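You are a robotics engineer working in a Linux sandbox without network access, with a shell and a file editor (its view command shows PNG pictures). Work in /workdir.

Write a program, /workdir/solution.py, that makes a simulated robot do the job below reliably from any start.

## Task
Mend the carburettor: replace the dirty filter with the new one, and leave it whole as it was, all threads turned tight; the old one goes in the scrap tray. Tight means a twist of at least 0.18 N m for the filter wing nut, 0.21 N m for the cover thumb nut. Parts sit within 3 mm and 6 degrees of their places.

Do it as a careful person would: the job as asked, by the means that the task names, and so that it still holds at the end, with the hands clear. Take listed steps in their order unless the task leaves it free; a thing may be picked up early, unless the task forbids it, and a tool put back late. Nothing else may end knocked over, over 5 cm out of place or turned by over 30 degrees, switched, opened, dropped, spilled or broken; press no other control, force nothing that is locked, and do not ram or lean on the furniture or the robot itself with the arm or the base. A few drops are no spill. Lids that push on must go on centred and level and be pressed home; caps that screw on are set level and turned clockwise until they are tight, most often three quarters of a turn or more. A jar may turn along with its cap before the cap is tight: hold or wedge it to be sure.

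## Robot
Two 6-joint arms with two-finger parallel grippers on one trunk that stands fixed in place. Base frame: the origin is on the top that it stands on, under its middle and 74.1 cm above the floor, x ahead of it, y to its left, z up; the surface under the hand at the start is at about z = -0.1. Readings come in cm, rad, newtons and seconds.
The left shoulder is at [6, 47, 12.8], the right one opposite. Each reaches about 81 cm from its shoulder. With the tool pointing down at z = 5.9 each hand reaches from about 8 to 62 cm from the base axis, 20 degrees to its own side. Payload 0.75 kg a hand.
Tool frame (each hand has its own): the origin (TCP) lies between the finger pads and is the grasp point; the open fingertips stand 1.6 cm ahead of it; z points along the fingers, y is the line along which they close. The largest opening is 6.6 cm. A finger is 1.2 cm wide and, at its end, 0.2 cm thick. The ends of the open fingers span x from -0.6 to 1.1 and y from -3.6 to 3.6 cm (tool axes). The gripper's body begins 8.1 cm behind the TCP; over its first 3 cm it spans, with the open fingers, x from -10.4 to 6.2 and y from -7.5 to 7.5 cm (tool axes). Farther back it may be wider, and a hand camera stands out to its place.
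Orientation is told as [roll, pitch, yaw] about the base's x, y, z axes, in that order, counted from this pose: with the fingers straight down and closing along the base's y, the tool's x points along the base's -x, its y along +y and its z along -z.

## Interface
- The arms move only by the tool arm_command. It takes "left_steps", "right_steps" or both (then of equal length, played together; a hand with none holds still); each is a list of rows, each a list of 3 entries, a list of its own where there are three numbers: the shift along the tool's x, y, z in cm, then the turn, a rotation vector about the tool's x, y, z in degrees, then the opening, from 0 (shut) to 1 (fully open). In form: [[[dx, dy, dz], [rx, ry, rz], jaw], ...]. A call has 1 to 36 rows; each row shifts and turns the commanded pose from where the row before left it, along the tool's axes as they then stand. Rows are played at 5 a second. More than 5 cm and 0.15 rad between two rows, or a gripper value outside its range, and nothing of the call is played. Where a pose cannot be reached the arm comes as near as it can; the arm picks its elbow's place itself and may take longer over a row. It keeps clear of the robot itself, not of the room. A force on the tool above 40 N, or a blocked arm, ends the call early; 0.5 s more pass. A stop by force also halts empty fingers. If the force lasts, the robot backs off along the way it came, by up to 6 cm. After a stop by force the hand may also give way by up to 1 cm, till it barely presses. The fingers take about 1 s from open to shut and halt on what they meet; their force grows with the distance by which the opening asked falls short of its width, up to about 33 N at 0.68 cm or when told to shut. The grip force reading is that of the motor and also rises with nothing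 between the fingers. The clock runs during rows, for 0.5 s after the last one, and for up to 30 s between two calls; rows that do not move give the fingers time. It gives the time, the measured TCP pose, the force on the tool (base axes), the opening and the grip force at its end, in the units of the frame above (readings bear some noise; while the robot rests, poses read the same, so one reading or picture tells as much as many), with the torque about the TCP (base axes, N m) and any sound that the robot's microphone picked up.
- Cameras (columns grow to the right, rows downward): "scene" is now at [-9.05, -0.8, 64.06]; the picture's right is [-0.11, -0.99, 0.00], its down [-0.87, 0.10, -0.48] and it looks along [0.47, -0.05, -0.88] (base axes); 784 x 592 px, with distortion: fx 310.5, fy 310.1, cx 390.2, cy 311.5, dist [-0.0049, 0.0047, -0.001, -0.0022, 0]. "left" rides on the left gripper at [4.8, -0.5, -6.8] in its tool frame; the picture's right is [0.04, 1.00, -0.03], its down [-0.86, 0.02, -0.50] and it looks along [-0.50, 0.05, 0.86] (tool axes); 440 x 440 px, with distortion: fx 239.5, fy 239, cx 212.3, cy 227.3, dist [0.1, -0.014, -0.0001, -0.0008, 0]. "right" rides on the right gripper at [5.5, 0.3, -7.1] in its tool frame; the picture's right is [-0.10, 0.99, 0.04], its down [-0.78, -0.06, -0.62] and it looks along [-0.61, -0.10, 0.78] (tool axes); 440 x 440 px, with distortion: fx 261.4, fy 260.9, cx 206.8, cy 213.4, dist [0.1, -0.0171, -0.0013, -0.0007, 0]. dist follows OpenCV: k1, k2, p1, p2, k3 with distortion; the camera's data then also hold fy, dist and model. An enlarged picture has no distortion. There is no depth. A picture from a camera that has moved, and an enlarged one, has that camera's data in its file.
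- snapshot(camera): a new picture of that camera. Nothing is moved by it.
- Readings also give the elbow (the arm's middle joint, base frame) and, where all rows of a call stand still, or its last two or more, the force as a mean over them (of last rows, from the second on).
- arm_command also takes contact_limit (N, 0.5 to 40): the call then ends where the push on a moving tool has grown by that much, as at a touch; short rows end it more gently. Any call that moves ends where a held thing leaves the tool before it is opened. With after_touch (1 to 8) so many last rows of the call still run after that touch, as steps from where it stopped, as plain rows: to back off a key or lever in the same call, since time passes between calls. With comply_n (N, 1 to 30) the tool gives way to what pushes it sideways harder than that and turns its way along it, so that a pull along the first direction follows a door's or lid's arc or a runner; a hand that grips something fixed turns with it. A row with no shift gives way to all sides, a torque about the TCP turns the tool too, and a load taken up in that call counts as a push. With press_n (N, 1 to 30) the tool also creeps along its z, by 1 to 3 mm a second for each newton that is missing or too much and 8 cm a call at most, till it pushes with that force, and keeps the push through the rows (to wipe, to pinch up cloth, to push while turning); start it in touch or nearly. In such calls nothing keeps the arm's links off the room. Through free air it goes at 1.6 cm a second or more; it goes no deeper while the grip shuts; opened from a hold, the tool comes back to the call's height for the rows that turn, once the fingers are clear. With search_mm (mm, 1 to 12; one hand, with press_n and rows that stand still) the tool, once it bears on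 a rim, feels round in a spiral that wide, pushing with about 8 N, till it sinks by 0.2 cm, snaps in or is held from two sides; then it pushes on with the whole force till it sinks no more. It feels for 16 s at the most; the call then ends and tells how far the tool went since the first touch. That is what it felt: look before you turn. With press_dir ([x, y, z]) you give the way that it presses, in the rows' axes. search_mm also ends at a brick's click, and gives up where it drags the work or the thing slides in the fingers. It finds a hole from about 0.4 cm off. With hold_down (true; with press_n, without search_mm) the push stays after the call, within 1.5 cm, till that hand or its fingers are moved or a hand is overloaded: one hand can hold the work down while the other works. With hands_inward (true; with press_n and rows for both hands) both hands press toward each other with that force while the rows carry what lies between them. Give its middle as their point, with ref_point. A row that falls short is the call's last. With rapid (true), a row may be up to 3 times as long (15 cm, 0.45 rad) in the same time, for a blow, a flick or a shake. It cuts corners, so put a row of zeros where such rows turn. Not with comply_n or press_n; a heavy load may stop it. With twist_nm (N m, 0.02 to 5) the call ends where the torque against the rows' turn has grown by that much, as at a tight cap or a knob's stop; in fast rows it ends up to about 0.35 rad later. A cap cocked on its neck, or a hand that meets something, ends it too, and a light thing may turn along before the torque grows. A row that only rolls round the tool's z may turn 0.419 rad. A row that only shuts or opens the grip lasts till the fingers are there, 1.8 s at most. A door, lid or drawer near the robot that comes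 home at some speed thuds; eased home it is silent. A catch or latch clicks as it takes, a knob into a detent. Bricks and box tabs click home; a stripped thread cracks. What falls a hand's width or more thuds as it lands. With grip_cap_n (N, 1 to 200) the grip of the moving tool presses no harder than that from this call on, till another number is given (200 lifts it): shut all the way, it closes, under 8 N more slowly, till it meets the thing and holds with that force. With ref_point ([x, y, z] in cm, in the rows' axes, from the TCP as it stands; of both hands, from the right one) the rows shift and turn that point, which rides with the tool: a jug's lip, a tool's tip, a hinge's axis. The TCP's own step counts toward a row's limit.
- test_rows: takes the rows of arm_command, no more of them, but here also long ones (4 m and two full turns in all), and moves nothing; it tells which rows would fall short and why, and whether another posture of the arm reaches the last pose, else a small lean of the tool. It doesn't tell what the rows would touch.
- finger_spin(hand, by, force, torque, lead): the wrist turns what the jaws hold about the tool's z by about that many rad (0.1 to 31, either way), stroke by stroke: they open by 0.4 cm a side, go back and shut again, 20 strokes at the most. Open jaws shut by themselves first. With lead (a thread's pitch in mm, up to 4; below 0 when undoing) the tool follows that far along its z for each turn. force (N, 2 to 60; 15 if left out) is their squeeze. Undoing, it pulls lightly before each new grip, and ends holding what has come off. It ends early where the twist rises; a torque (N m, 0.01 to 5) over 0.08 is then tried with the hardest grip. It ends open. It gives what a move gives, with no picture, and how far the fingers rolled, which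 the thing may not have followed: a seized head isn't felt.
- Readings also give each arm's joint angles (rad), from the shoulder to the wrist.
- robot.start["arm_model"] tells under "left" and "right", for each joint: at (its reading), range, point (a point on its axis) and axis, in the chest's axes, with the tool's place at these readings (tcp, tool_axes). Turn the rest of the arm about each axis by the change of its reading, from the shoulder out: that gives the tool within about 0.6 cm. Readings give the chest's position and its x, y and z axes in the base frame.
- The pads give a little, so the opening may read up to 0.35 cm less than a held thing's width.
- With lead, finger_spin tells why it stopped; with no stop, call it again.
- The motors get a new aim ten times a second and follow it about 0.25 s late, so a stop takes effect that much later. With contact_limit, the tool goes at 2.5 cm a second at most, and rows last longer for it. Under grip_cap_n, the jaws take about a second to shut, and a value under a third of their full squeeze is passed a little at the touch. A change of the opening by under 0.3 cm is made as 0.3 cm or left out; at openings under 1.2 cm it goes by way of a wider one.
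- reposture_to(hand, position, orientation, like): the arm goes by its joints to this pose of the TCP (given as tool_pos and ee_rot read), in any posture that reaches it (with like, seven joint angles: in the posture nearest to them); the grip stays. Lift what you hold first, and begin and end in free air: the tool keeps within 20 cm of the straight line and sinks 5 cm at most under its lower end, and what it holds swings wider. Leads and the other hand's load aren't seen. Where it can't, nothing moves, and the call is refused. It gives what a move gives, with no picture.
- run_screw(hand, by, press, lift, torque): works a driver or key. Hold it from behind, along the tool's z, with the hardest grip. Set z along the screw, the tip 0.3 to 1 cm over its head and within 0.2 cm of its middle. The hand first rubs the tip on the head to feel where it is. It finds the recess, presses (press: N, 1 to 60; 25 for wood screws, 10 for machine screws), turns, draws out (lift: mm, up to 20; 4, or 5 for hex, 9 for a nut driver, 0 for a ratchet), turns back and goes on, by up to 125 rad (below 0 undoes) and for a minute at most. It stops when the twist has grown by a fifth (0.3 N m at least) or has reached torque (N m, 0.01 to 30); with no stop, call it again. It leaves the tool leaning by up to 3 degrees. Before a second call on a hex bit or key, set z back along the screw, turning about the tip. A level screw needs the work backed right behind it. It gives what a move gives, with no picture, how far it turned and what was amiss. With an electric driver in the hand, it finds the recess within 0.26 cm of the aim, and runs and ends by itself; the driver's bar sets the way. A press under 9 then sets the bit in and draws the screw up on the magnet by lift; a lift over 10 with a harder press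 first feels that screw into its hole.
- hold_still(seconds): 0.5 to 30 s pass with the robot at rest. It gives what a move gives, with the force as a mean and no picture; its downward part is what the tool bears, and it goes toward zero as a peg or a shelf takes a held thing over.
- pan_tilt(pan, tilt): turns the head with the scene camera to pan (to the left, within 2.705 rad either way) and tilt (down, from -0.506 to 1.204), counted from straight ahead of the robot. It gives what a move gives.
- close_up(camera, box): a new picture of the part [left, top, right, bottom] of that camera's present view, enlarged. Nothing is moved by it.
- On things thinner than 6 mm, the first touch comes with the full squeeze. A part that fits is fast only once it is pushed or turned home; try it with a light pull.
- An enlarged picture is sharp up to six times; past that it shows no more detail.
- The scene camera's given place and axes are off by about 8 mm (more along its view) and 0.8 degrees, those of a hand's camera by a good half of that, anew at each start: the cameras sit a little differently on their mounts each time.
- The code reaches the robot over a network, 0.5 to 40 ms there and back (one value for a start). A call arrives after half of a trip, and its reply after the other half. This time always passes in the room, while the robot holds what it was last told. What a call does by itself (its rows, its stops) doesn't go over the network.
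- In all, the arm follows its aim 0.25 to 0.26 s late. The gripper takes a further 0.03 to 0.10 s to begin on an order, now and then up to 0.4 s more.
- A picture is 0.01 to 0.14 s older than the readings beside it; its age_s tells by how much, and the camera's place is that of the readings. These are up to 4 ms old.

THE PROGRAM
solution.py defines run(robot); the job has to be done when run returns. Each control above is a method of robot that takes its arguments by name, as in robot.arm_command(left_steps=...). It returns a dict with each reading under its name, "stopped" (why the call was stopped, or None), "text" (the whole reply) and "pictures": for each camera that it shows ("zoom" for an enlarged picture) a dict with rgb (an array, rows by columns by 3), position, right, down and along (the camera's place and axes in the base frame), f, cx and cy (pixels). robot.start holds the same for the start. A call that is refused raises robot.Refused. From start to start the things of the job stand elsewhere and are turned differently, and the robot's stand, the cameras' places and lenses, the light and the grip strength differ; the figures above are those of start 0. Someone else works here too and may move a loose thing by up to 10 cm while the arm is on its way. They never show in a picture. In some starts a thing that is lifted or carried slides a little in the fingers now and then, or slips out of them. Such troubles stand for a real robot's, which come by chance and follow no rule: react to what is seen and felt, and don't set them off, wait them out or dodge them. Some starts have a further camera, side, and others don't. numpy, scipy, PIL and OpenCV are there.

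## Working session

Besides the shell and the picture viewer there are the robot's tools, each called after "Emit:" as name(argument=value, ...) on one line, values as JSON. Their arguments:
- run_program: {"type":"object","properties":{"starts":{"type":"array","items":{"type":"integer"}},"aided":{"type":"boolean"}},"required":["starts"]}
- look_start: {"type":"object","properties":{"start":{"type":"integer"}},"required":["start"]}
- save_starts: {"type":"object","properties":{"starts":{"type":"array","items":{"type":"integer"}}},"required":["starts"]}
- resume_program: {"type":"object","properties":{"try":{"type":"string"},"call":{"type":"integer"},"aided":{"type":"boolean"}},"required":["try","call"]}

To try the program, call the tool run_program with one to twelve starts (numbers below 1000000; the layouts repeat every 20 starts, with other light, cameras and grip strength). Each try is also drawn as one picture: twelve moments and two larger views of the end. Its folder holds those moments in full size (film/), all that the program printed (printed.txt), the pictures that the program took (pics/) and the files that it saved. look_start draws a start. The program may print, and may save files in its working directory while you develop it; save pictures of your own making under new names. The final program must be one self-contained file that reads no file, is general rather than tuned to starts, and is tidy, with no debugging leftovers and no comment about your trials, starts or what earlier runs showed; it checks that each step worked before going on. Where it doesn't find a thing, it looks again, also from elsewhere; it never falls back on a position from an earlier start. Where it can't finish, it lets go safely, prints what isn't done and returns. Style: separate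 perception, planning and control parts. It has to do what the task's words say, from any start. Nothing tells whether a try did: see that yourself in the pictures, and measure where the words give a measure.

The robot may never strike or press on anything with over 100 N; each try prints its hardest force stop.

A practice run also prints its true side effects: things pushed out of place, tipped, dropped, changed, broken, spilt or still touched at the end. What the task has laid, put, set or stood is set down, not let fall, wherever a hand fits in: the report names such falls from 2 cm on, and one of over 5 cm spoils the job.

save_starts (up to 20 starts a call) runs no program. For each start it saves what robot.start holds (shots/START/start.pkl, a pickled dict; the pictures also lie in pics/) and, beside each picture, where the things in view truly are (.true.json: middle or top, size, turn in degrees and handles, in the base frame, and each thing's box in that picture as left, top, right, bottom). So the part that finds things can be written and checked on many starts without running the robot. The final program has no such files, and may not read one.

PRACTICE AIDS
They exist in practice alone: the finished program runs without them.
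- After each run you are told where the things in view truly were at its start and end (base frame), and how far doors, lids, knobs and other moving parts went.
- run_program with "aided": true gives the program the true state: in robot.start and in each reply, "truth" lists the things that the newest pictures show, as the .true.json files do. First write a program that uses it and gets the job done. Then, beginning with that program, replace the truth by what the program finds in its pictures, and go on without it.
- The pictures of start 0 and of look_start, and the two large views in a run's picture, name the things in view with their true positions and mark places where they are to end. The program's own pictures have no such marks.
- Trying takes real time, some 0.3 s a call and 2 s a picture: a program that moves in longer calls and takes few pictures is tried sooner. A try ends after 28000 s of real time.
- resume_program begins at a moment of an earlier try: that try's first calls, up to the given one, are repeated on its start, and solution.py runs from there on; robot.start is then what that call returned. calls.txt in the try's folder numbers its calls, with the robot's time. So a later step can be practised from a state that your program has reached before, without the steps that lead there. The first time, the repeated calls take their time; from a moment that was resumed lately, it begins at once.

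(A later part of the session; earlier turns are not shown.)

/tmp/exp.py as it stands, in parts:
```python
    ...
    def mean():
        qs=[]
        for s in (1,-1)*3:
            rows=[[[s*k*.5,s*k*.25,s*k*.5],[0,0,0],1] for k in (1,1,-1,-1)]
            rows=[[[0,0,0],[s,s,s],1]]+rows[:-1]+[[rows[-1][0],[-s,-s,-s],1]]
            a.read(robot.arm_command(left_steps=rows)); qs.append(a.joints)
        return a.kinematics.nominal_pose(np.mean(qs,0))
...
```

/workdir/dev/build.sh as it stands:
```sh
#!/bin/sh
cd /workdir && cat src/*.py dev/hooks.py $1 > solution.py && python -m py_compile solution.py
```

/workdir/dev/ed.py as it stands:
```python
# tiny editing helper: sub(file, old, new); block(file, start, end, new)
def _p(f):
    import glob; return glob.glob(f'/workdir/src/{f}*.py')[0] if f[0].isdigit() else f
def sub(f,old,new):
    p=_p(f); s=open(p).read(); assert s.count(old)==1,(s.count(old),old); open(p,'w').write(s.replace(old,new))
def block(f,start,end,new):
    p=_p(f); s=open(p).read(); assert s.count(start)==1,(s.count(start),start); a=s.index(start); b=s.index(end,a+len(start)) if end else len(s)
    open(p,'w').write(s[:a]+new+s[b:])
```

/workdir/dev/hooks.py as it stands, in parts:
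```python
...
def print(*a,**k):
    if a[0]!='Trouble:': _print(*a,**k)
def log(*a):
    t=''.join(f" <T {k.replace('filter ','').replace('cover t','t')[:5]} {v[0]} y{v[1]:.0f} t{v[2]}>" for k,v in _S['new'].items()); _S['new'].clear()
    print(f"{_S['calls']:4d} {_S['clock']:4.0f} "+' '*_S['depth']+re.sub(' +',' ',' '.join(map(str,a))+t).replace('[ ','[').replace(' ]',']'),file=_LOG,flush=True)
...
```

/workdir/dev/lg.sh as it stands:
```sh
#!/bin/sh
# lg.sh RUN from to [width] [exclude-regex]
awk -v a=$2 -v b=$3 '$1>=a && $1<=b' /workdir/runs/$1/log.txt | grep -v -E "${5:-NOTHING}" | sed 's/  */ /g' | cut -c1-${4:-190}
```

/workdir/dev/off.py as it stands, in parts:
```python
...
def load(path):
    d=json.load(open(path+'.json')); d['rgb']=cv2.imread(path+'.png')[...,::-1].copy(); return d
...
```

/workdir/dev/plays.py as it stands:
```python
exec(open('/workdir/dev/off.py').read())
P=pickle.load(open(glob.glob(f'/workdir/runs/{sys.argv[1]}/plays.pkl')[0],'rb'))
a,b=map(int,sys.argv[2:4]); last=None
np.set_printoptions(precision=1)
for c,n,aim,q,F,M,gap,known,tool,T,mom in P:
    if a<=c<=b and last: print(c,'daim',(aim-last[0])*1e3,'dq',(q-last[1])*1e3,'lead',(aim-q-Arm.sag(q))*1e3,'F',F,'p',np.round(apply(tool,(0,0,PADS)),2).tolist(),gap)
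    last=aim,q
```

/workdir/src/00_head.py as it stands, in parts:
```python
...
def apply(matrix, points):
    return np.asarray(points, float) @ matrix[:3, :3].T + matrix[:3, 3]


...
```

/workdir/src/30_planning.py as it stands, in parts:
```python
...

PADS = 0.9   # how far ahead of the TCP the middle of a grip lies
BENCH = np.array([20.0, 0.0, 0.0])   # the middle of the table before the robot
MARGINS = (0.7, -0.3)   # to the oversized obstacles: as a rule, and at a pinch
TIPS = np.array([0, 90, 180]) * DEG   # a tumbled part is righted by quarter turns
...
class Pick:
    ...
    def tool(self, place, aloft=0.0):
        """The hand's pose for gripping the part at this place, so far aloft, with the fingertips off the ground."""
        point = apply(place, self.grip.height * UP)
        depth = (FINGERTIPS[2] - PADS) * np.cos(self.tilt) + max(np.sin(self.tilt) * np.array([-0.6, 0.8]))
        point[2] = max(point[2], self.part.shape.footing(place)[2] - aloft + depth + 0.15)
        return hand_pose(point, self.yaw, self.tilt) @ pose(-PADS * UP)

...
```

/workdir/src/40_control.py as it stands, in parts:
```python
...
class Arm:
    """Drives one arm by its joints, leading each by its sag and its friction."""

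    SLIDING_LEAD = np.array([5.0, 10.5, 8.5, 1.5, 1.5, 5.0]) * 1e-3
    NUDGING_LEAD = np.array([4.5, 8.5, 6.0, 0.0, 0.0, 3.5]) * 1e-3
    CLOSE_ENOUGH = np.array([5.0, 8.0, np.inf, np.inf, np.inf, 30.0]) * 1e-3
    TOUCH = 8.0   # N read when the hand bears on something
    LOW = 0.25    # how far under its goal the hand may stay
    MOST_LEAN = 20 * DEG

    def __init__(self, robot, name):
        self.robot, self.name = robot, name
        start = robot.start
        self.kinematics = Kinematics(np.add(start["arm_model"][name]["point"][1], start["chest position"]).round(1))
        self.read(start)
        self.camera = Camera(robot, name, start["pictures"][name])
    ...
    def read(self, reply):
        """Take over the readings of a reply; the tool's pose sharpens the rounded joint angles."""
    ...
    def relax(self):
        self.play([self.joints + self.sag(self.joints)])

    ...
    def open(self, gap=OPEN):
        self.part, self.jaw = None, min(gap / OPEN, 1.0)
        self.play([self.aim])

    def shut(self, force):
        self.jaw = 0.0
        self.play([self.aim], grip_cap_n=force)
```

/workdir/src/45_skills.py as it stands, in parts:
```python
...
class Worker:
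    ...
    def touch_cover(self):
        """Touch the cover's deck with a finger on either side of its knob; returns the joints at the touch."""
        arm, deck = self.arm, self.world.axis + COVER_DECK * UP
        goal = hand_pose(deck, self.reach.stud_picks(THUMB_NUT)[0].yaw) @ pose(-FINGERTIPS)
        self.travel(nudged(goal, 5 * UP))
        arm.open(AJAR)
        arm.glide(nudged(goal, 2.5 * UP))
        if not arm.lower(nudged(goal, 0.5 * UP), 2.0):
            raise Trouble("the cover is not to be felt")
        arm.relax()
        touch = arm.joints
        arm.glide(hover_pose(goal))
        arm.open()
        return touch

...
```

```bash
cd /workdir && cat > dev/zstat.py <<'E'
import re,glob,sys,numpy as np
for run in sorted(glob.glob('/workdir/runs/'+sys.argv[1])):
    mode=None; Z={'tighten':[],'unscrew':[]}; N=[]; E=[]
    for l in open(run+'/log.txt'):
        m=re.search(r' (tighten|unscrew|park|is_seated|set_down) ?(\w*)',l)
        if m: mode=m[1] if m[2]=='wing' and m[1] in Z else None
        if not mode: continue
        m=re.search(r'shut \(1\) \| . \[\S+ \S+ (\S+)\]',l)
        if m: Z[mode].append(float(m[1])-15.3)
        m=re.search(r'roll \(\d\) \w+ \| . \[\S+ \S+ (\S+)\].*gap 1',l)
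        if m: E.append(float(m[1])-15.3)
        m=re.search(r'settle \((\d+)\)',l)
        if m: N.append(int(m[1]))
    print(run[-3:],f'n {np.mean(N):.1f} {max(N)}','|',' '.join(f'{100*z:.0f}' for z in Z['unscrew']),'|',' '.join(f'{100*z:.0f}' for z in Z['tighten']))
E
python dev/zstat.py '04[56]_*'; python dev/plays.py 046_start205 474 503 | cut -c1-200
```

```text
155 n 3.1 12 | 2 17 1 10 7 12 19 28 33 38 45 55 62 | 36 38 34 37 24 17 15 8 4 1 20 5
170 n 3.8 11 | 16 2 16 18 6 11 4 17 24 32 45 31 54 | 33 26 25 26 20 15 11 7 14 13 7
201 n 3.1 8 | 11 12 8 10 12 9 12 15 14 37 36 33 32 | 18 33 20 15 19 12 14 8 3 3 6 9
202 n 5.2 15 | 52 | 34 37 34 25 20 19 11 7 16 13 7 9
203 n 2.5 8 | 15 13 6 15 13 19 24 34 41 50 42 | 37 42 21 35 23 19 15 18 1 17 13 8
204 n 3.3 9 | 8 1 1 7 13 19 0 8 49 21 28 34 54 | 44 45 45 33 25 22 14 15 16 0 -3 0
205 n 4.8 16 | 13 23 15 11 2 4 1 15 14 37 35 | 19 28 34 3 2 10 7 6 4 7 7 1 14
206 n 2.0 6 | 8 11 6 14 18 10 17 23 28 35 29 36 49 | 30 29 28 20 11 24 16 15 3 14 23 -3
207 n 2.8 9 | 12 11 16 12 18 15 20 37 33 44 50 | 41 37 31 25 21 17 10 21 14 15 13 7
208 n 3.9 9 | -2 6 18 9 -8 23 28 41 24 38 49 38 | 49 20 29 -19 15 -2 7 31 17 30 6 6
209 n 2.9 12 | 4 -1 20 16 13 11 23 31 35 43 49 | 42 36 31 28 24 19 11 16 17 10 14 -5
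210 n 3.0 15 | 2 10 14 12 12 6 11 17 20 46 45 28 62 | 29 32 19 19 19 4 19 22 12 5 23 13
474 daim [    0.     0.     0.     0.     0. -3143.] dq [    0.4    -0.2    -0.5    -0.9     4.8 -3137.9] lead [-0.6  0.1  0.3 -1.3 -1.1 -7.6] F [-1.4  2.9 -2.3] p [27.8, 9.05, 15.49] 5.28
475 daim [ -7.3  11.7 -10.8  -2.   13.1  -2.5] dq [-1.6  2.1 -3.4 -0.1  7.1 -4.9] lead [-6.3  9.6 -7.  -3.1  4.9 -5.2] F [-4.1  7.  -3.1] p [27.71, 9.06, 15.5] 5.28
476 daim [ 1.9 -2.9  2.1 -2.6  2.9  0. ] dq [-0.3  2.3 -4.9 -6.2 10.6  0.2] lead [-4.1  4.5 -0.   0.5 -2.7 -5.3] F [-3.5  6.7 -2.1] p [27.54, 9.08, 15.55] 5.28
477 daim [ 1.2 -1.3  9.1  2.1 -2.   0. ] dq [ 0.4  0.6  3.  -0.9 -9.  -0.6] lead [-3.2  2.6  6.1  3.5  4.3 -4.7] F [ 1.5 -3.1  1.9] p [27.59, 8.97, 15.43] 5.28
478 daim [ 1.  -0.8 -1.8  1.6  3.5  0. ] dq [-0.4 -0.6  0.7  3.   8.6  0.4] lead [-1.9  2.4  3.6  2.1 -0.8 -5.2] F [-1.6  3.6 -0.8] p [27.54, 9.17, 15.44] 5.28
479 daim [ 0.6 -0.7 -1.1  0.  -2.8  0. ] dq [-0.2  0.5 -0.1  1.1 -8.  -0. ] lead [-1.2  1.2  2.7  1.   4.4 -5.1] F [ 1.4 -1.8  1.9] p [27.64, 9.03, 15.42] 5.28
480 daim [ 0.3 -0.4 -0.8  0.   2.8  0. ] dq [-0.2  0.1 -0.2  0.9 -0.1 -0.2] lead [-0.6  0.7  2.   0.1  7.3 -4.9] F [ 1.3 -3.7  1.9] p [27.65, 9.03, 15.42] 5.28
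481 daim [ 0.2 -0.2 -0.6  0.   3.   0. ] dq [ 0.3  0.   0.  -0.9 -0.   0.2] lead [-0.7  0.5  1.4  1.  10.3 -5.2] F [ 2.1 -4.1  0.2] p [27.64, 9.02, 15.42] 5.28
482 daim [ 0.2 -0.1 -0.4  0.   3.   0. ] dq [ 0.4 -0.2 -0.2  1.6 12.1 -0.1] lead [-0.9  0.5  1.2 -0.6  1.1 -5.1] F [0.6 0.2 0.1] p [27.56, 9.26, 15.43] 5.28
483 daim [ 0.3 -0.2 -0.4 -2.2 -8.1  0. ] dq [-0.3 -0.  -1.5 -2.   0.6  0. ] lead [-0.3  0.4  2.4 -0.9 -7.6 -5.1] F [-2.7  3.6 -1.5] p [27.53, 9.22, 15.48] 5.28
484 daim [ 0.1 -0.1 -0.7  0.  -3.5  0. ] dq [ 0.2 -0.2  0.1 -0.5 -9.5  0.3] lead [-0.4  0.4  1.5 -0.3 -1.5 -5.3] F [ 0.   0.8 -0.8] p [27.62, 9.04, 15.48] 5.28
485 daim [ 0.1 -0.1 -0.5  0.   5.1  0. ] dq [0. 0. 0. 0. 0. 0.] lead [-0.3  0.3  1.1 -0.3  3.6 -5.3] F [ 1.1 -1.4  0.9] p [27.62, 9.04, 15.48] 5.28
486 daim [ 0.1 -0.1 -0.3  0.   2.2  0. ] dq [0. 0. 0. 0. 0. 0.] lead [-0.2  0.2  0.8 -0.3  5.8 -5.3] F [ 0.7 -1.8  0.3] p [27.62, 9.04, 15.48] 5.28
487 daim [ 0.1 -0.1 -0.2  0.   2.2  0. ] dq [-0.1  0.2 -0.2 -0.1  9.  -0.1] lead [-0.1 -0.   0.7 -0.2 -1.  -5.2] F [ 0.  -1.8 -0.8] p [27.53, 9.2, 15.48] 5.28
488 daim [ 0.   0.  -0.2  0.  -4.1  0. ] dq [0. 0. 0. 0. 0. 0.] lead [-0.1 -0.   0.5 -0.2 -5.1 -5.2] F [-1.   3.3 -2.4] p [27.53, 9.2, 15.48] 5.28
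489 daim [ 0.   0.  -0.1  0.  -3.1  0. ] dq [ 0.1  0.3 -0.   0.6 -9.7 -3.9] lead [-0.1 -0.4  0.4 -0.8  1.4 -1.3] F [ 0. -1.  0.] p [27.64, 9.03, 15.47] 5.28
490 daim [ 0.   0.1 -0.1  0.   3.2  0. ] dq [-0.2 -0.2  0.2 -0.6  8.3 -0.2] lead [ 0.1 -0.1  0.1 -0.2 -3.7 -1.1] F [-2.5  4.1 -2.1] p [27.54, 9.18, 15.47] 5.28
491 daim [-0.   0.  -0.   0.  -2.4  0. ] dq [-0.  -0.8 -1.9 -0.1  1.   0. ] lead [ 0.1  0.8  2.  -0.1 -7.1 -1.2] F [-3.4  5.2 -3. ] p [27.55, 9.15, 15.56] 5.28
492 daim [0. 0. 0. 0. 0. 0.] dq [-0.3  0.6 -1.4  2.3 -4.3  0.3] lead [ 0.3  0.1  3.4 -2.5 -2.8 -1.4] F [-1.8  3.  -0.9] p [27.64, 9.06, 15.57] 1.39
493 daim [   0.     0.     0.     0.     0.  3153.2] dq [   0.5   -0.2    3.2   -1.1   -3.7 3146.9] lead [-0.1  0.3  0.2 -1.3  0.9  4.9] F [ 1.3 -2.3  1.9] p [27.64, 9.06, 15.49] 1.39
494 daim [ 0.1 -0.3 -0.2  1.3 -0.9 -4.9] dq [-0.1  0.2 -0.5  0.3  1.3  1.9] lead [ 0.1 -0.2  0.5 -0.3 -1.3 -1.9] F [ 1.3 -3.2  2.5] p [27.63, 9.08, 15.5] 1.39
495 daim [0. 0. 0. 0. 0. 0.] dq [ 0.2 -0.5  0.2  0.7 -8.1  0.2] lead [-0.2  0.3  0.3 -1.   6.8 -2.1] F [ 2.7 -4.1  0.5] p [27.74, 8.95, 15.51] 5.28
496 daim [    0.      0.      0.      0.      0.  -3140.1] dq [    0.2    -0.1     0.3    -1.7    11.5 -3133. ] lead [-0.3  0.5 -0.1  0.7 -4.7 -9.2] F [-3.   4.5 -1.3] p [27.59, 9.15, 15.51] 5.28
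497 daim [-6.1 -7.8 14.7  2.7 -5.9 -2.9] dq [ -0.5   0.6   8.6   2.4 -13.9 -10.3] lead [-6.  -7.9  6.1  1.   3.3 -1.8] F [ 4.3 -7.   3.4] p [27.65, 9.1, 15.23] 5.28
498 daim [ 1.8  2.4 -1.8 -3.6  1.3  0. ] dq [0. 0. 0. 0. 0. 0.] lead [-4.2 -5.5  4.3 -2.7  4.6 -1.8] F [ 5.3 -8.1  3.8] p [27.65, 9.1, 15.23] 5.28
499 daim [ 1.3  1.7 -1.3 -1.6  1.3  0. ] dq [-0.1 -0.3  0.6 -0.  -1.2 -0. ] lead [-2.9 -3.5  2.3 -4.3  7.  -1.8] F [ 4.3 -7.7  2.9] p [27.65, 9.09, 15.22] 5.28
500 daim [ 0.9  1.1 -0.7 -1.5  1.5  0. ] dq [0. 0. 0. 0. 0. 0.] lead [-2.  -2.5  1.6 -5.8  8.5 -1.8] F [ 5.2 -6.7  2.4] p [27.65, 9.09, 15.22] 5.28
501 daim [ 0.6  0.7 -0.5 -1.5  1.5  0. ] dq [ 0.1 -0.9  0.8 -6.6 13.4  0.4] lead [-1.5 -0.8  0.4 -0.7 -3.4 -2.1] F [-2.9  2.8 -1.7] p [27.39, 9.28, 15.24] 5.28
502 daim [ 0.5  0.3 -0.1  4.6 -8.5  0. ] dq [ -0.1   0.1  -0.1   4.  -13.4  -0.2] lead [-0.9 -0.7  0.4 -0.2  1.5 -1.9] F [ 1.5 -1.5  0.7] p [27.6, 9.08, 15.24] 5.28
503 daim [0. 0. 0. 0. 0. 0.] dq [-0.8 -0.3 -0.5  1.5  0.7 -0. ] lead [-0.1 -0.4  0.8 -1.7  0.7 -1.9] F [-2.2  4.3 -0.1] p [27.59, 9.08, 15.26] 1.39
```

```bash
cd /workdir && sh dev/lg.sh 046_start202 0 2000 230 | grep -A14 "unscrew wing" | cut -c1-230; echo; sh dev/lg.sh 046_start208 0 2000 200 | grep -A26 "tighten wing" | cut -c1-200; grep -A2 touch_cover runs/046_start208/log.txt | cut -c1-200; python dev/zstat.py '033_start142'
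```

```text
 166 359 unscrew wing nut
 168 364 locate[0.3s] #168 WING_NUT 0.62 d [0.04 0.01 0.74] [18.53 7.18 14.75] yaw 67 lean [-0. -0.01] <T wing [18.1, 6.9, 15.6] y66 t0>
 170 366 . roll (1) False | l [-0.17 -0.11 20.51] y-90 t 0.2 F [0.1 -1.4 2.6] M 0.06 gap 5.28
 178 374 . settle (7) | l [0.02 -0.03 15.84] y-91 t 0.4 F [0.7 -3.2 0.9] M 0.02 gap 5.28
 179 375 . shut (1) | l [-0.03 0.05 15.82] y-91 t 0.2 F [0.3 -0.9 0.5] M 0.01 gap 1.38 <T wing [18.1, 6.9, 15.6] y67 t0>
 180 378 . roll (1) False | l [0. -0.16 15.86] y86 t -0.7 F [1.2 -6. 0.7] M -0.08 gap 1.38 foot [-0.02 -0.12 15.37] <T wing [18.1, 6.9, 15.6] y-116 t2>
 181 379 . tug (1) True | l [0.07 -0.18 16.52] y87 t -0.8 F [0.4 -0.4 -4.1] M -0.01 gap 1.38 foot [0.04 -0.14 16.04] <T wing [18.1, 6.9, 16.3] y-116 t2>
 182 382 park <T wing [18.2, 6.8, 20.2] y-116 t2>
 182 382 set_down Site[6. 18. -0.59] y-130
 186 399 locate[0.0s] #186 WING_NUT 0.80 d [-0.04 -0.01 0.02] [5.77 18. 2.33] yaw 27 lean [0.18 0.76] HOLD [-0.08 0.01 1.36] yaw 23 lean [0.54 -0.33] v <T wing [5.5, 17.9, 3.1] y27 t0>
 193 404 . lower (7) True | l [-12.5 10.89 0.68] y-130 t -0.4 F [1. 1.5 9.2] M -0.03 gap 1.38 foot [-12.55 10.83 0.22] <T wing [5.7, 18.0, 0.4] y27 t1>
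 196 409 scrap dirty filter <T wing [5.7, 18.0, 0.3] y26 t0>
 196 409 fetch dirty filter Site[22.39 -15.27 -0.28] y0 (left, right)
 196 409 take Pick(dirty filter w5.5 y-73 t20)
 198 416 locate[0.0s] #198 DIRTY_FILTER 0.73 d [-0.04 -0.01 0.] [18.44 7.16 8.21] yaw 2 lean [0.17 -0.53]

 474 722 tighten wing nut <T wing [29.7, -1.1, 15.8] y107 t0>
 477 734 locate[0.3s] #477 WING_NUT 0.66 d [-0.01 -0.04 0.61] [28.74 -1.06 15.41] yaw 107 lean [-0.05 -0.04]
 479 736 . roll (1) False | r [0.01 -0.14 20.16] y84 t -0.5 F [0.3 -2.5 -2.9] M -0.06 gap 5.32
 484 741 . settle (4) | r [0.01 0.01 15.79] y85 t -0.1 F [-0.1 -0.2 0.3] M -0.03 gap 5.32
 485 743 . shut (1) | r [0. 0.04 15.79] y85 t -0.1 F [0.6 0.2 0.3] M 0.04 gap 1.36 <T wing [29.7, -1.1, 15.8] y106 t0>
 486 749 . roll (1) False | r [0.02 -0.01 15.73] y-76 t 0.1 F [2.8 5. 2.] M 0.13 gap 1.36 foot [0.01 0.03 15.15] <T wing [29.7, -1.1, 15.8] y-54 t0>
 488 750 . tug (2) False | r [0.02 0.02 15.71] y-76 t 0.7 F [-0.7 0.4 1.6] M 0.04 gap 1.36 foot [0.01 0.06 15.13]
 491 755 . roll (1) False | r [0.05 0.08 15.84] y-257 t -0.6 F [1.2 1.4 0.5] M -0.06 gap 5.28
 494 757 . settle (2) | r [0. -0.04 15.5] y-256 t -0.1 F [2.2 4.8 -0.1] M 0.01 gap 5.28
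 495 758 . shut (1) | r [0.02 -0.05 15.5] y-256 t -0.1 F [0.9 2.2 -0.2] M -0.01 gap 1.36
 496 766 . roll (1) False | r [-0.01 0.1 15.45] y-75 t -0.3 F [1.8 3.4 -2.5] M 0.11 gap 1.36 foot [0.01 0.06 15.1] <T wing [29.7, -1.1, 15.7] y127 t0>
 499 770 . roll (1) False | r [-0.06 0.08 15.56] y-256 t 0.3 F [-3.5 -5.6 -2.2] M -0.10 gap 5.28
 509 778 . settle (9) | r [0.02 -0.02 15.59] y-256 t -0.1 F [-1.3 -2.3 -1.1] M -0.01 gap 5.28
 510 779 . shut (1) | r [0.05 -0.05 15.59] y-256 t -0.2 F [2.9 4.2 2.4] M 0.01 gap 1.36
 511 787 . roll (1) False | r [0. 0.09 15.51] y-76 t 0.0 F [-1.1 -1.8 0.3] M 0.10 gap 1.36 foot [0.05 0.04 15.02] <T wing [29.7, -1.1, 15.6] y-53 t0>
 514 792 . roll (1) False | r [0.08 0.16 15.48] y-256 t 0.1 F [4.2 6.9 2.6] M -0.08 gap 5.28
 515 792 . settle (0) | r [0.01 0.04 15.31] y-256 t -0.2 F [5.1 10.7 2.1] M -0.09 gap 5.28
 516 794 . shut (1) | r [0.04 -0.04 15.11] y-256 t -0.3 F [1.5 3.5 -1.] M -0.04 gap 1.36 <T wing [29.7, -1.1, 15.6] y-54 t0>
 517 801 . roll (1) False | r [-0.01 0.11 15.07] y-75 t -0.0 F [6.7 12.3 0.] M 0.09 gap 1.36 foot [0.03 0.07 14.99] <T wing [29.7, -1.1, 15.6] y127 t0>
 520 806 . roll (1) False | r [-0. 0.15 15.14] y-256 t 0.2 F [-1.9 -2.4 0.3] M -0.08 gap 5.28
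 525 810 . settle (4) | r [0.03 -0.03 15.52] y-255 t -0.1 F [2.5 5. 2.8] M -0.02 gap 5.28
 526 811 . shut (1) | r [0.02 -0.01 15.45] y-255 t 0.0 F [0.3 -0.6 1.1] M -0.01 gap 1.36
 527 818 . roll (1) False | r [0.01 0.08 15.39] y-75 t -0.2 F [2.4 4.4 0.] M 0.13 gap 1.36 foot [0.03 0.07 14.9] <T wing [29.7, -1.1, 15.5] y-53 t0>
 530 823 . roll (1) False | r [0.04 0.09 15.45] y-256 t 0.2 F [-2.7 -7.5 -3.7] M -0.08 gap 5.28
 540 830 . settle (9) | r [0.02 0.04 15.29] y-256 t 0.0 F [0.9 1.2 0.1] M 0.02 gap 5.28
 541 831 . shut (1) | r [-0. 0.09 15.28] y-256 t 0.2 F [-0.7 -2.7 -0.1] M -0.06 gap 1.36
 542 839 . roll (1) False | r [0.02 -0. 15.22] y-75 t 0.1 F [2. 6.4 3.5] M 0.12 gap 1.36 foot [0.02 0.09 14.85] <T wing [29.7, -1.1, 15.4] y127 t0>
  27   75  touch_cover
  42   91   . lower (12) True | r [0.05 0.03 17.09] y64 t 0.9 F [3.9 8. 9.7] M 0.05 gap 5.28
  45   94  calib [0. 0.3 -0.77 0.42 3.26 1.5] [-0.36 -0. -0.36] [28.74 -1.01 0.2] [0.39 0.94 0.79 0.46 1.84 1.57 0.44 0.65 0.45]
142 n 1.0 4 | 83 | 61 57 53 43 38 33 26 22 14 15 11
```

```bash
cd /workdir && python dev/plays.py 046_start208 34 44 | cut -c1-200; python dev/plays.py 046_start208 514 522 | cut -c1-200; for r in runs/*start102 runs/*start122 runs/*start142 runs/*start202; do grep -A1 "unscrew wing" $r/log.txt | cut -c1-200; done;  sh dev/lg.sh 046_start202 135 166 230 | cut -c1-230
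```

```text
34 daim [ 0.  -1.6  9.5  0.  -7.9  0. ] dq [ 0.1 -0.6  8.3  0.1 -8.8  1.6] lead [  6.5 -18.3  12.5  -3.2  -4.1   5.9] F [ 6.5 11.5  3.1] p [28.83, -0.98, 17.5] 5.28
35 daim [ 0.  -1.5  9.3 -0.  -7.8 -0. ] dq [-0.1 -1.6  4.9  0.  -6.6 -0.1] lead [  6.7 -18.3  16.8  -3.2  -5.3   6. ] F [ 6.2 11.   3.5] p [28.86, -0.94, 17.44] 5.28
36 daim [ 0.  -1.4  9.1  0.  -7.7  0. ] dq [ 0.3 -2.4 13.3  0.1 -7.7  0.2] lead [  6.4 -17.3  12.7  -3.2  -5.4   5.8] F [4.5 9.1 1.4] p [28.81, -1.0, 17.16] 5.28
37 daim [ 0.  -1.3  9.  -0.  -7.7 -0. ] dq [ 0.1 -0.8  4.9  0.1 -6.5  0.1] lead [  6.3 -17.8  16.8  -3.3  -6.6   5.7] F [ 7.1 12.6  2.9] p [28.82, -0.95, 17.06] 5.28
38 daim [-0.  -1.2  8.8  0.  -7.6 -0. ] dq [ 0.1 -4.2 12.  -0.1 -9.6 -0.9] lead [  6.2 -14.8  13.6  -3.2  -4.6   6.7] F [ 6.3 11.8  3.4] p [28.81, -0.98, 16.92] 5.28
39 daim [ 0.  -1.1  8.6  0.  -7.5 -0. ] dq [-0.2 -2.6  4.8  0.1 -5.   0.9] lead [  6.4 -13.3  17.4  -3.3  -7.1   5.8] F [ 6.1 11.3  4.8] p [28.82, -0.97, 16.91] 5.28
40 daim [ 0.  -1.   8.5 -0.  -7.4  0. ] dq [ 0.  -2.   3.6  0.  -3.4  0. ] lead [  6.4 -12.3  22.3  -3.4 -11.1   5.7] F [ 5.5 10.5  6. ] p [28.82, -0.97, 16.91] 5.28
41 daim [-0.  -0.9  8.3  0.  -7.4 -0. ] dq [-0.1 -4.3  7.5  0.  -6.7 -0. ] lead [  6.4  -9.   23.1  -3.4 -11.8   5.8] F [4.8 9.5 7.6] p [28.82, -0.98, 16.91] 5.28
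42 daim [ 0.   3.3  8.2  0.  -7.3  0. ] dq [ -0.1  -9.3  16.    0.1 -15.8  -0. ] lead [ 6.5  3.4 15.3 -3.5 -3.4  5.8] F [3.9 8.  9.7] p [28.82, -0.98, 16.91] 5.28
43 daim [ -6.5  -3.4 -15.3   3.5   3.4  -5.8] dq [ 0.5 -2.3 -5.7  0.1  5.7  0.2] lead [-0.5  2.3  5.7 -0.1 -5.7 -0.2] F [-4.8 -8.7 -3.4] p [28.78, -0.99, 17.2] 5.28
44 daim [   5.3   94.3 -326.9   -3.5  251.4    2.7] dq [  -0.4   76.8 -298.3    1.6  230.7   -0.6] lead [  5.3  20.  -23.5  -5.3  15.    3. ] F [ -5.2 -12.6  -5.6] p [28.78, -0.98, 21.99] 5.28
514 daim [    0.      0.      0.      0.      0.  -3144.7] dq [    0.3     0.2     0.2     0.8    -5.1 -3134.8] lead [  0.2  -0.4  -0.3   1.4   4.9 -13.7] F [4.2 6.9 2.6] p [28.82, -0.86, 15.68] 5.28
515 daim [ -2.  -15.7  16.8   1.2  -2.9  -1.3] dq [ -0.4   0.2   5.2   1.5   1.9 -10.3] lead [ -1.3 -16.3  11.3   1.2   0.1  -4.7] F [ 5.1 10.7  2.1] p [28.76, -0.98, 15.51] 5.28
516 daim [0. 0. 0. 0. 0. 0.] dq [-0.3 -1.7  9.8 -1.8 -6.4 -0.2] lead [ -1.  -14.6   1.5   2.9   6.5  -4.5] F [ 1.5  3.5 -1. ] p [28.78, -1.05, 15.31] 1.36
517 daim [   0.    0.    0.    0.    0. 3153.] dq [   0.8   -0.5    2.1    3.1   -7.3 3136.5] lead [ -1.8 -14.1  -0.6  -0.2  13.8  12. ] F [ 6.7 12.3  0. ] p [28.73, -0.91, 15.27] 1.36
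518 daim [  1.8  14.1   0.6   0.2 -13.8 -12. ] dq [-0.1  0.1  0.   0.3 -0.3  2. ] lead [ 0.1 -0.1 -0.  -0.3  0.3 -2. ] F [-3.9 -6.8 -1.2] p [28.73, -0.9, 15.27] 1.36
519 daim [0. 0. 0. 0. 0. 0.] dq [-0.   0.3 -2.2 -3.7  3.2 -0.1] lead [ 0.1 -0.4  2.2  3.5 -2.9 -1.9] F [-2.4 -6.  -3. ] p [28.79, -0.95, 15.32] 5.28
520 daim [    0.     0.     0.     0.     0. -3143.] dq [   -0.3    -0.1    -0.6     4.9    -2.1 -3137. ] lead [ 0.3 -0.3  2.8 -1.5 -0.7 -7.9] F [-1.9 -2.4  0.3] p [28.74, -0.86, 15.34] 5.28
521 daim [ -0.3 -14.3 -15.2  -3.2  11.6  -3.1] dq [ 0.2 -5.3 -3.  -2.9  4.8 -9.9] lead [-0.1 -9.3 -9.4 -1.8  6.  -1.1] F [3.5 7.5 0.4] p [28.76, -0.94, 15.7] 5.28
522 daim [0.  2.8 2.8 0.  2.1 0. ] dq [-0.1 -0.1 -3.2  0.   5.9 -0.1] lead [ 0.  -6.4 -3.4 -1.8  2.2 -1. ] F [-1.5 -2.3 -3.6] p [28.74, -1.0, 15.8] 5.28
 189 444 unscrew wing nut
 189 444 hover_over wing nut
 195  364  unscrew wing nut
 197  368   locate[0.3s] #197 WING_NUT 0.52 d [0.01 -0.07 0.67] [18.45 7.11 14.53] yaw 75 lean [-0.03 0.02] <T wing [18.1, 6.9, 15.6] y74 t0>
 166  359  unscrew wing nut
 168  364   locate[0.3s] #168 WING_NUT 0.62 d [0.04 0.01 0.74] [18.53 7.18 14.75] yaw 67 lean [-0. -0.01] <T wing [18.1, 6.9, 15.6] y66 t0>
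 143 323 . lower (9) True | l [-6.29 16.78 1.06] y-36 t 0.8 F [0.8 3.3 21.1] M 0.00 gap 2.85 foot [-6.41 16.82 0.03] <T thumb [11.9, 23.9, 0.2] y-104 t0>
 146 328 take_off cover
 146 328 fetch cover Site[18.49 7.17 8.21] y0 (left)
 146 328 take Pick(cover w3.9 y-73 t0)
 148 332 locate[0.0s] #148 COVER 0.89 d [-0.12 0.01 0.67] [18.36 7.18 8.87] yaw 1 lean [1.38 -0.72] <T dirty [18.1, 6.9, 11.1] y-86 t0>
 150 335 . settle (0) | l [0.14 -0.15 18.09] y-73 t 0.1 F [0.4 -1. 2.1] M -0.01 gap 6.56
 151 336 . shut (1) | l [0.12 -0.2 18.06] y-73 t 0.1 F [-0.3 0.5 2.] M 0.08 gap 3.90
 152 342 park <T cover [18.1, 6.9, 23.9] y-67 t1>
 152 342 set_down Site[24. 30. -0.59] y-43
 154 349 locate[0.1s] #154 COVER 0.91 d [-0.03 0.05 -0.] [23.83 29.95 2.37] yaw 31 lean [0.78 0.68] HOLD [0.35 -0.16 9.49] yaw 107 lean [-1.16 0.96] v <T cover [23.7, 29.8, 7.0] y-37 t1>
 163 355 . lower (9) True | l [5.75 22.57 8.61] y-43 t 1.5 F [-0.5 1.9 14.6] M -0.09 gap 3.90 foot [5.64 22.63 0.01] <T cover [23.9, 29.6, 4.0] y-37 t0>
 166 359 take_off wing nut <T cover [23.9, 29.6, 4.0] y-37 t0>
 166 359 unscrew wing nutgrep: runs/021_start102/log.txt: No such file or directory
grep: runs/025_start122/log.txt: No such file or directory
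grep: runs/026_start122/log.txt: No such file or directory
```

```bash
cd /workdir && cat > dev/touch.py <<'E'
exec(open('/workdir/dev/off.py').read())
import re
for run in sorted(glob.glob('/workdir/runs/'+sys.argv[1])):
    P=pickle.load(open(run+'/plays.pkl','rb')); L=open(run+'/log.txt').read()
    m=re.search(r'touch_\w+\n(?:.*shut.*\n)? *(\d+).*lower',L); b=int(m[1])
    S=[p for p in P if b-5<=p[0]<=b+1]; z0=apply(S[-2][8],(0,0,PADS))[2]
    print(run[-3:],S[0][1][0],' '.join(f'{apply(p[8],(0,0,PADS))[2]-z0:.2f}({p[4][2]:.0f})' for p in S))
E
python dev/touch.py '04[256]_*'
```

```text
146 l 0.59(2) 0.37(2) 0.24(3) -0.01(4) -0.00(5) 0.00(12) 0.01(-2)
147 l 0.48(3) 0.19(2) 0.09(3) -0.03(4) -0.01(7) 0.00(13) -0.00(2)
151 l 0.46(3) 0.27(3) 0.13(3) -0.00(4) 0.01(5) 0.00(8) 0.02(-4)
153 l 0.63(2) 0.46(3) 0.38(3) -0.01(5) -0.01(6) 0.00(12) -0.00(-1)
155 l 0.50(3) 0.45(3) 0.19(2) -0.00(3) -0.00(3) 0.00(10) 0.01(-0)
156 l 0.55(2) 0.32(2) 0.29(2) 0.01(3) 0.01(6) 0.00(12) 0.01(1)
157 l 0.63(4) 0.44(4) 0.19(4) -0.01(4) 0.01(5) 0.00(11) -0.00(1)
158 l 0.35(3) 0.20(2) 0.09(3) -0.01(4) 0.01(6) 0.00(12) 0.07(-3)
159 l 0.45(4) 0.28(2) 0.14(2) -0.01(4) -0.01(5) 0.00(11) -0.00(1)
160 l 0.46(2) 0.09(4) 0.04(3) -0.00(4) -0.02(4) 0.00(10) -0.01(-1)
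168 r 0.33(-1) 0.01(5) 0.00(5) -0.01(6) -0.00(7) 0.00(9) 0.00(-3)
172 l 0.66(4) 0.43(2) 0.16(3) 0.04(1) -0.01(7) 0.00(11) -0.02(-3)
155 l 0.40(-1) 0.41(2) 0.20(2) 0.01(3) -0.00(6) 0.00(11) -0.00(1)
170 l 0.72(2) 0.49(2) 0.31(2) 0.14(2) -0.01(5) 0.00(8) -0.00(0)
201 l 0.69(3) 0.45(4) 0.41(3) 0.09(3) 0.02(6) 0.00(12) 0.01(1)
202 l 0.67(4) 0.34(4) 0.12(2) 0.01(3) -0.00(8) 0.00(12) 0.00(2)
203 l 0.58(-2) 0.38(3) 0.25(2) 0.13(2) 0.00(7) 0.00(12) 0.01(2)
204 l 0.88(2) 0.44(2) 0.24(3) 0.11(3) 0.06(2) 0.00(10) 0.00(1)
205 l 0.36(1) 0.19(2) 0.01(2) 0.02(4) 0.01(8) 0.00(14) 0.01(4)
206 l 0.43(3) 0.21(3) 0.01(3) 0.01(2) 0.01(5) 0.00(10) 0.04(-2)
207 l 0.57(2) 0.40(2) 0.15(2) 0.11(2) 0.01(6) 0.00(12) -0.01(2)
208 r 0.15(3) 0.01(3) 0.00(5) 0.00(6) 0.00(8) 0.00(10) 0.29(-3)
209 l 0.49(3) 0.22(2) 0.06(1) 0.00(5) 0.00(8) 0.00(12) 0.06(-1)
210 l 0.65(2) 0.57(2) 0.36(2) 0.09(2) 0.00(5) 0.00(11) 0.00(2)
```

```bash
cd /workdir && python - <<'E'
exec(open('dev/ed.py').read())
sub('45','''        arm.relax()
        touch = arm.joints
''','''        touch = arm.joints
''')
sub('30','depth + 0.15)','depth + TIP_ROOM)')
sub('30','''PADS = 0.9   # how far ahead of the TCP the middle of a grip lies
''','''PADS = 0.9   # how far ahead of the TCP the middle of a grip lies
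TIP_ROOM = 0.2   # between the fingertips and what a gripped part stands on
''')
sub('40','LOW = 0.25    #','LOW = 0.2     #')
E
python dev/lint.py; sh dev/build.sh; ls runs | tail -3
```

```text
nodoc wing_nut; 1802 lines
046_start208
046_start209
046_start210
```

Emit:
run_program(starts=[211,212,213,214,215,216,217,218,219,220,225,228], aided=true)

```text
start 211: the program ran to its end; ended at 1230 s after 779 calls; force stops 0; side effects: none; picture: runs/047_start211/film.png
truly, at the start (base frame, cm): new filter middle [18.1, 7.8, 2.8], turned 167.0 degrees; filter cover middle [29.2, 11.8, 13.3], turned -83.0 degrees; cover thumb nut middle [29.2, 11.8, 18.8], turned 98.0 degrees; scrap tray top [38.1, -11.5, 0.3], turned 63.0 degrees; leaflet middle [57.5, 19.6, 13.1], turned -82.0 degrees; scrap tray middle [38.1, -11.5, 1.5], turned 63.0 degrees
truly, at the end (base frame, cm): filter cover middle [29.3, 11.7, 13.3], turned -83.0 degrees; cover thumb nut middle [29.2, 11.8, 18.7], turned 79.0 degrees; dirty filter middle [37.3, -12.0, 3.2], turned -88.0 degrees; scrap tray top [38.2, -11.6, 0.3], turned 63.0 degrees; leaflet middle [57.5, 19.6, 13.1], turned -82.0 degrees
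The wing nut bears a twist of 0.45 N m.
The thumb nut bears a twist of 0.41 N m.
Done.
peak 24 cpu 30

start 212: the program ran to its end; ended at 1360 s after 839 calls; force stops 0; side effects: none; picture: runs/047_start212/film.png
truly, at the start (base frame, cm): new filter middle [3.0, 13.8, 2.3], turned -144.0 degrees; filter cover middle [11.5, 5.3, 12.8], turned -90.0 degrees; cover thumb nut middle [11.5, 5.3, 18.3], turned 54.0 degrees; scrap tray top [3.7, -25.0, -0.2], turned -90.0 degrees; leaflet middle [37.9, 4.6, 12.6], turned -90.0 degrees; scrap tray middle [3.7, -25.0, 1.0], turned -90.0 degrees
truly, at the end (base frame, cm): filter cover middle [11.5, 5.3, 12.8], turned -79.0 degrees; cover thumb nut middle [11.5, 5.3, 18.2], turned 11.0 degrees; dirty filter middle [4.0, -25.1, 2.7], turned -20.0 degrees
The wing nut bears a twist of 0.42 N m.
The thumb nut bears a twist of 0.41 N m.
Done.
peak 26 cpu 31 ['156:the cover slipped from the fingers']

start 213: the program ran to its end; ended at 1230 s after 736 calls; force stops 0; side effects: none; picture: runs/047_start213/film.png
truly, at the start (base frame, cm): new filter middle [26.7, -5.1, 2.7], turned 150.0 degrees; filter cover middle [22.2, 8.0, 13.2], turned -93.0 degrees; cover thumb nut middle [22.2, 8.0, 18.7], turned 76.0 degrees; scrap tray top [12.9, -23.5, 0.2], turned -104.0 degrees; scrap tray middle [12.9, -23.5, 1.4], turned -104.0 degrees; leaflet middle [50.3, 10.4, 13.0], turned -82.0 degrees
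truly, at the end (base frame, cm): filter cover middle [22.3, 7.9, 13.2], turned -92.0 degrees; cover thumb nut middle [22.2, 8.0, 18.6], turned 26.0 degrees; dirty filter middle [11.9, -23.4, 3.1], turned -31.0 degrees; scrap tray middle [12.9, -23.5, 1.4], turned -104.0 degrees
The wing nut bears a twist of 0.41 N m.
The thumb nut bears a twist of 0.41 N m.
Done.
peak 22 cpu 28

start 214: the program ran to its end; ended at 1339 s after 766 calls; force stops 0; side effects: none; picture: runs/047_start214/film.png
truly, at the start (base frame, cm): new filter middle [27.3, 16.9, 2.1], turned -161.0 degrees; filter cover middle [18.8, 12.0, 12.6], turned -88.0 degrees; cover thumb nut middle [18.8, 12.0, 18.1], turned 53.0 degrees; scrap tray top [12.8, -16.4, -0.4], turned -91.0 degrees; leaflet middle [43.9, 24.7, 12.5], turned -96.0 degrees
truly, at the end (base frame, cm): new filter middle [18.8, 12.1, 10.9], turned 100.0 degrees; filter cover middle [18.8, 11.9, 12.6], turned -84.0 degrees; cover thumb nut middle [18.8, 12.0, 18.0], turned 22.0 degrees; dirty filter middle [13.9, -16.6, 2.5], turned -80.0 degrees; scrap tray top [12.8, -16.4, -0.4], turned -91.0 degrees; leaflet middle [43.9, 24.7, 12.5], turned -96.0 degrees
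The wing nut bears a twist of 0.37 N m.
The thumb nut bears a twist of 0.44 N m.
Done.
peak 23 cpu 84

start 215: the program ran to its end; ended at 1359 s after 851 calls; force stops 0; side effects: none; picture: runs/047_start215/film.png
truly, at the start (base frame, cm): new filter middle [31.8, -5.3, 2.6], turned -74.0 degrees; filter cover middle [31.4, 12.7, 13.1], turned -87.0 degrees; cover thumb nut middle [31.4, 12.7, 18.5], turned -87.0 degrees; scrap tray top [26.9, -16.8, 0.1], turned -101.0 degrees; scrap tray middle [26.9, -16.8, 1.3], turned -101.0 degrees; leaflet middle [54.3, 22.9, 13.0], turned -86.0 degrees
truly, at the end (base frame, cm): new filter middle [31.3, 12.7, 11.4], turned -23.0 degrees; filter cover middle [31.3, 12.7, 13.1], turned -90.0 degrees; cover thumb nut middle [31.4, 12.7, 18.5], turned 129.0 degrees; dirty filter middle [26.7, -16.7, 3.0], turned -86.0 degrees; scrap tray top [27.0, -16.9, 0.1], turned -101.0 degrees; leaflet middle [54.3, 22.9, 13.0], turned -86.0 degrees; scrap tray middle [27.0, -16.9, 1.3], turned -101.0 degrees
The wing nut bears a twist of 0.40 N m.
The thumb nut bears a twist of 0.39 N m.
Done.
peak 21 cpu 33 ['729:the thumb nut has slid in the fingers']

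start 216: the program ran to its end; ended at 1240 s after 754 calls; force stops 0; side effects: none; picture: runs/047_start216/film.png
truly, at the start (base frame, cm): new filter middle [19.6, 5.6, 2.2], turned 162.0 degrees; filter cover middle [29.1, 10.8, 12.7], turned -94.0 degrees; cover thumb nut middle [29.1, 10.8, 18.2], turned 130.0 degrees; scrap tray top [18.4, -19.5, -0.3], turned -100.0 degrees; leaflet middle [54.9, -3.1, 12.6], turned -95.0 degrees; scrap tray middle [18.4, -19.5, 0.9], turned -100.0 degrees
truly, at the end (base frame, cm): new filter middle [29.1, 10.7, 11.0], turned -125.0 degrees; filter cover middle [29.1, 10.8, 12.7], turned -96.0 degrees; cover thumb nut middle [29.1, 10.8, 18.1], turned 5.0 degrees; dirty filter middle [18.2, -18.5, 2.6], turned -103.0 degrees; scrap tray top [18.4, -19.6, -0.3], turned -100.0 degrees; scrap tray middle [18.4, -19.6, 0.9], turned -100.0 degrees
The wing nut bears a twist of 0.41 N m.
The thumb nut bears a twist of 0.42 N m.
Done.
peak 23 cpu 31 ['150:the cover slipped from the fingers']

start 217: the program ran to its end; ended at 1327 s after 802 calls; force stops 0; side effects: none; picture: runs/047_start217/film.png
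truly, at the start (base frame, cm): new filter middle [35.5, -17.2, 2.8], turned 143.0 degrees; filter cover middle [21.4, 1.9, 13.3], turned -92.0 degrees; cover thumb nut middle [21.4, 1.9, 18.8], turned -29.0 degrees; scrap tray top [13.5, -28.6, 0.3], turned -104.0 degrees; scrap tray middle [13.5, -28.6, 1.5], turned -104.0 degrees
truly, at the end (base frame, cm): filter cover middle [21.4, 1.9, 13.3], turned -92.0 degrees; cover thumb nut middle [21.4, 1.9, 18.7], turned -69.0 degrees; dirty filter middle [12.9, -28.1, 3.2], turned -159.0 degrees; scrap tray middle [13.5, -28.6, 1.5], turned -104.0 degrees
The wing nut bears a twist of 0.38 N m.
The thumb nut bears a twist of 0.42 N m.
Done.
peak 26 cpu 36 ['366:the new filter is not where it was']

start 218: the program ran to its end; ended at 1220 s after 751 calls; force stops 0; side effects: none; picture: runs/047_start218/film.png
truly, at the start (base frame, cm): new filter middle [36.8, 0.6, 2.2], turned 41.0 degrees; filter cover middle [32.1, 12.5, 12.7], turned -87.0 degrees; cover thumb nut middle [32.1, 12.5, 18.1], turned 69.0 degrees; scrap tray top [27.5, -17.9, -0.3], turned -93.0 degrees; scrap tray middle [27.5, -17.9, 0.9], turned -93.0 degrees; leaflet middle [60.4, 11.3, 12.5], turned -76.0 degrees
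truly, at the end (base frame, cm): new filter middle [32.1, 12.6, 11.0], turned 26.0 degrees; filter cover middle [32.1, 12.5, 12.7], turned -98.0 degrees; cover thumb nut middle [32.1, 12.5, 18.1], turned -6.0 degrees; dirty filter middle [27.8, -18.7, 2.6], turned -109.0 degrees; scrap tray top [27.6, -18.1, -0.3], turned -93.0 degrees; scrap tray middle [27.6, -18.1, 0.9], turned -93.0 degrees
The wing nut bears a twist of 0.36 N m.
The thumb nut bears a twist of 0.46 N m.
Done.
peak 22 cpu 29

start 219: the program ran to its end; ended at 1238 s after 750 calls; force stops 0; side effects: none; picture: runs/047_start219/film.png
truly, at the start (base frame, cm): new filter middle [19.4, -3.6, 2.2], turned 98.0 degrees; filter cover middle [24.0, 9.4, 12.7], turned -91.0 degrees; cover thumb nut middle [24.0, 9.4, 18.2], turned 120.0 degrees; scrap tray top [16.3, -22.4, -0.3], turned -105.0 degrees; leaflet middle [52.0, 0.4, 12.5], turned -86.0 degrees; scrap tray middle [16.3, -22.4, 0.9], turned -105.0 degrees
truly, at the end (base frame, cm): new filter middle [24.0, 9.4, 11.0], turned 109.0 degrees; filter cover middle [24.0, 9.4, 12.7], turned -91.0 degrees; cover thumb nut middle [24.0, 9.4, 18.1], turned 27.0 degrees; dirty filter middle [16.9, -22.6, 2.6], turned -37.0 degrees; scrap tray top [16.3, -22.4, -0.3], turned -105.0 degrees; scrap tray middle [16.3, -22.4, 0.9], turned -105.0 degrees
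The wing nut bears a twist of 0.39 N m.
The thumb nut bears a twist of 0.36 N m.
Done.
peak 25 cpu 39 ['424:the wing nut is not where it was']

start 220: the program ran to its end; ended at 1261 s after 762 calls; force stops 0; side effects: none; picture: runs/047_start220/film.png
truly, at the start (base frame, cm): new filter middle [17.5, 2.0, 2.8], turned 49.0 degrees; filter cover middle [30.7, 7.7, 13.3], turned -93.0 degrees; cover thumb nut middle [30.7, 7.7, 18.8], turned 178.0 degrees; scrap tray top [23.3, -22.6, 0.3], turned -91.0 degrees; leaflet middle [47.5, 7.2, 13.2], turned -96.0 degrees; scrap tray middle [23.3, -22.6, 1.5], turned -91.0 degrees
truly, at the end (base frame, cm): new filter middle [30.7, 7.6, 11.6], turned 68.0 degrees; filter cover middle [30.8, 7.6, 13.3], turned -125.0 degrees; cover thumb nut middle [30.7, 7.7, 18.7], turned 82.0 degrees; dirty filter middle [22.3, -22.6, 3.2], turned -105.0 degrees; scrap tray top [23.4, -22.5, 0.3], turned -91.0 degrees; scrap tray middle [23.4, -22.5, 1.5], turned -91.0 degrees
The wing nut bears a twist of 0.44 N m.
The thumb nut bears a twist of 0.42 N m.
Done.
peak 22 cpu 35 ['564:the cover slipped from the fingers', '577:the cover is not where it was']

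start 225: the program ran to its end; ended at 1210 s after 746 calls; force stops 0; side effects: none; picture: runs/047_start225/film.png
truly, at the start (base frame, cm): new filter middle [30.7, -8.7, 2.6], turned 88.0 degrees; filter cover middle [28.4, 9.1, 13.1], turned -89.0 degrees; cover thumb nut middle [28.4, 9.1, 18.7], turned 148.0 degrees; scrap tray top [20.7, -21.4, 0.1], turned -95.0 degrees; scrap tray middle [20.7, -21.4, 1.3], turned -95.0 degrees; leaflet middle [60.2, 0.6, 13.0], turned -86.0 degrees
truly, at the end (base frame, cm): filter cover middle [28.5, 9.1, 13.1], turned -89.0 degrees; cover thumb nut middle [28.4, 9.1, 18.5], turned 98.0 degrees; dirty filter middle [20.7, -20.8, 3.0], turned -118.0 degrees; scrap tray middle [20.8, -21.3, 1.3], turned -95.0 degrees
The wing nut bears a twist of 0.41 N m.
The thumb nut bears a twist of 0.36 N m.
Done.
peak 24 cpu 32

start 228: the program ran to its end; ended at 1270 s after 831 calls; force stops 0; side effects: none; picture: runs/047_start228/film.png
truly, at the start (base frame, cm): new filter middle [37.3, -25.3, 2.6], turned -153.0 degrees; filter cover middle [29.7, -1.1, 13.1], turned -96.0 degrees; cover thumb nut middle [29.7, -1.1, 18.6], turned -146.0 degrees; scrap tray top [18.4, -30.8, 0.1], turned -106.0 degrees; scrap tray middle [18.4, -30.8, 1.3], turned -106.0 degrees
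truly, at the end (base frame, cm): filter cover middle [29.7, -1.1, 13.1], turned -101.0 degrees; cover thumb nut middle [29.7, -1.1, 18.5], turned 65.0 degrees; dirty filter middle [18.3, -30.3, 3.0], turned -148.0 degrees; scrap tray top [18.4, -30.7, 0.1], turned -106.0 degrees; scrap tray middle [18.4, -30.7, 1.3], turned -106.0 degrees
The wing nut bears a twist of 0.41 N m.
The thumb nut bears a twist of 0.42 N m.
Done.
peak 21 cpu 30 ['144:the thumb nut slipped from the fingers']
```

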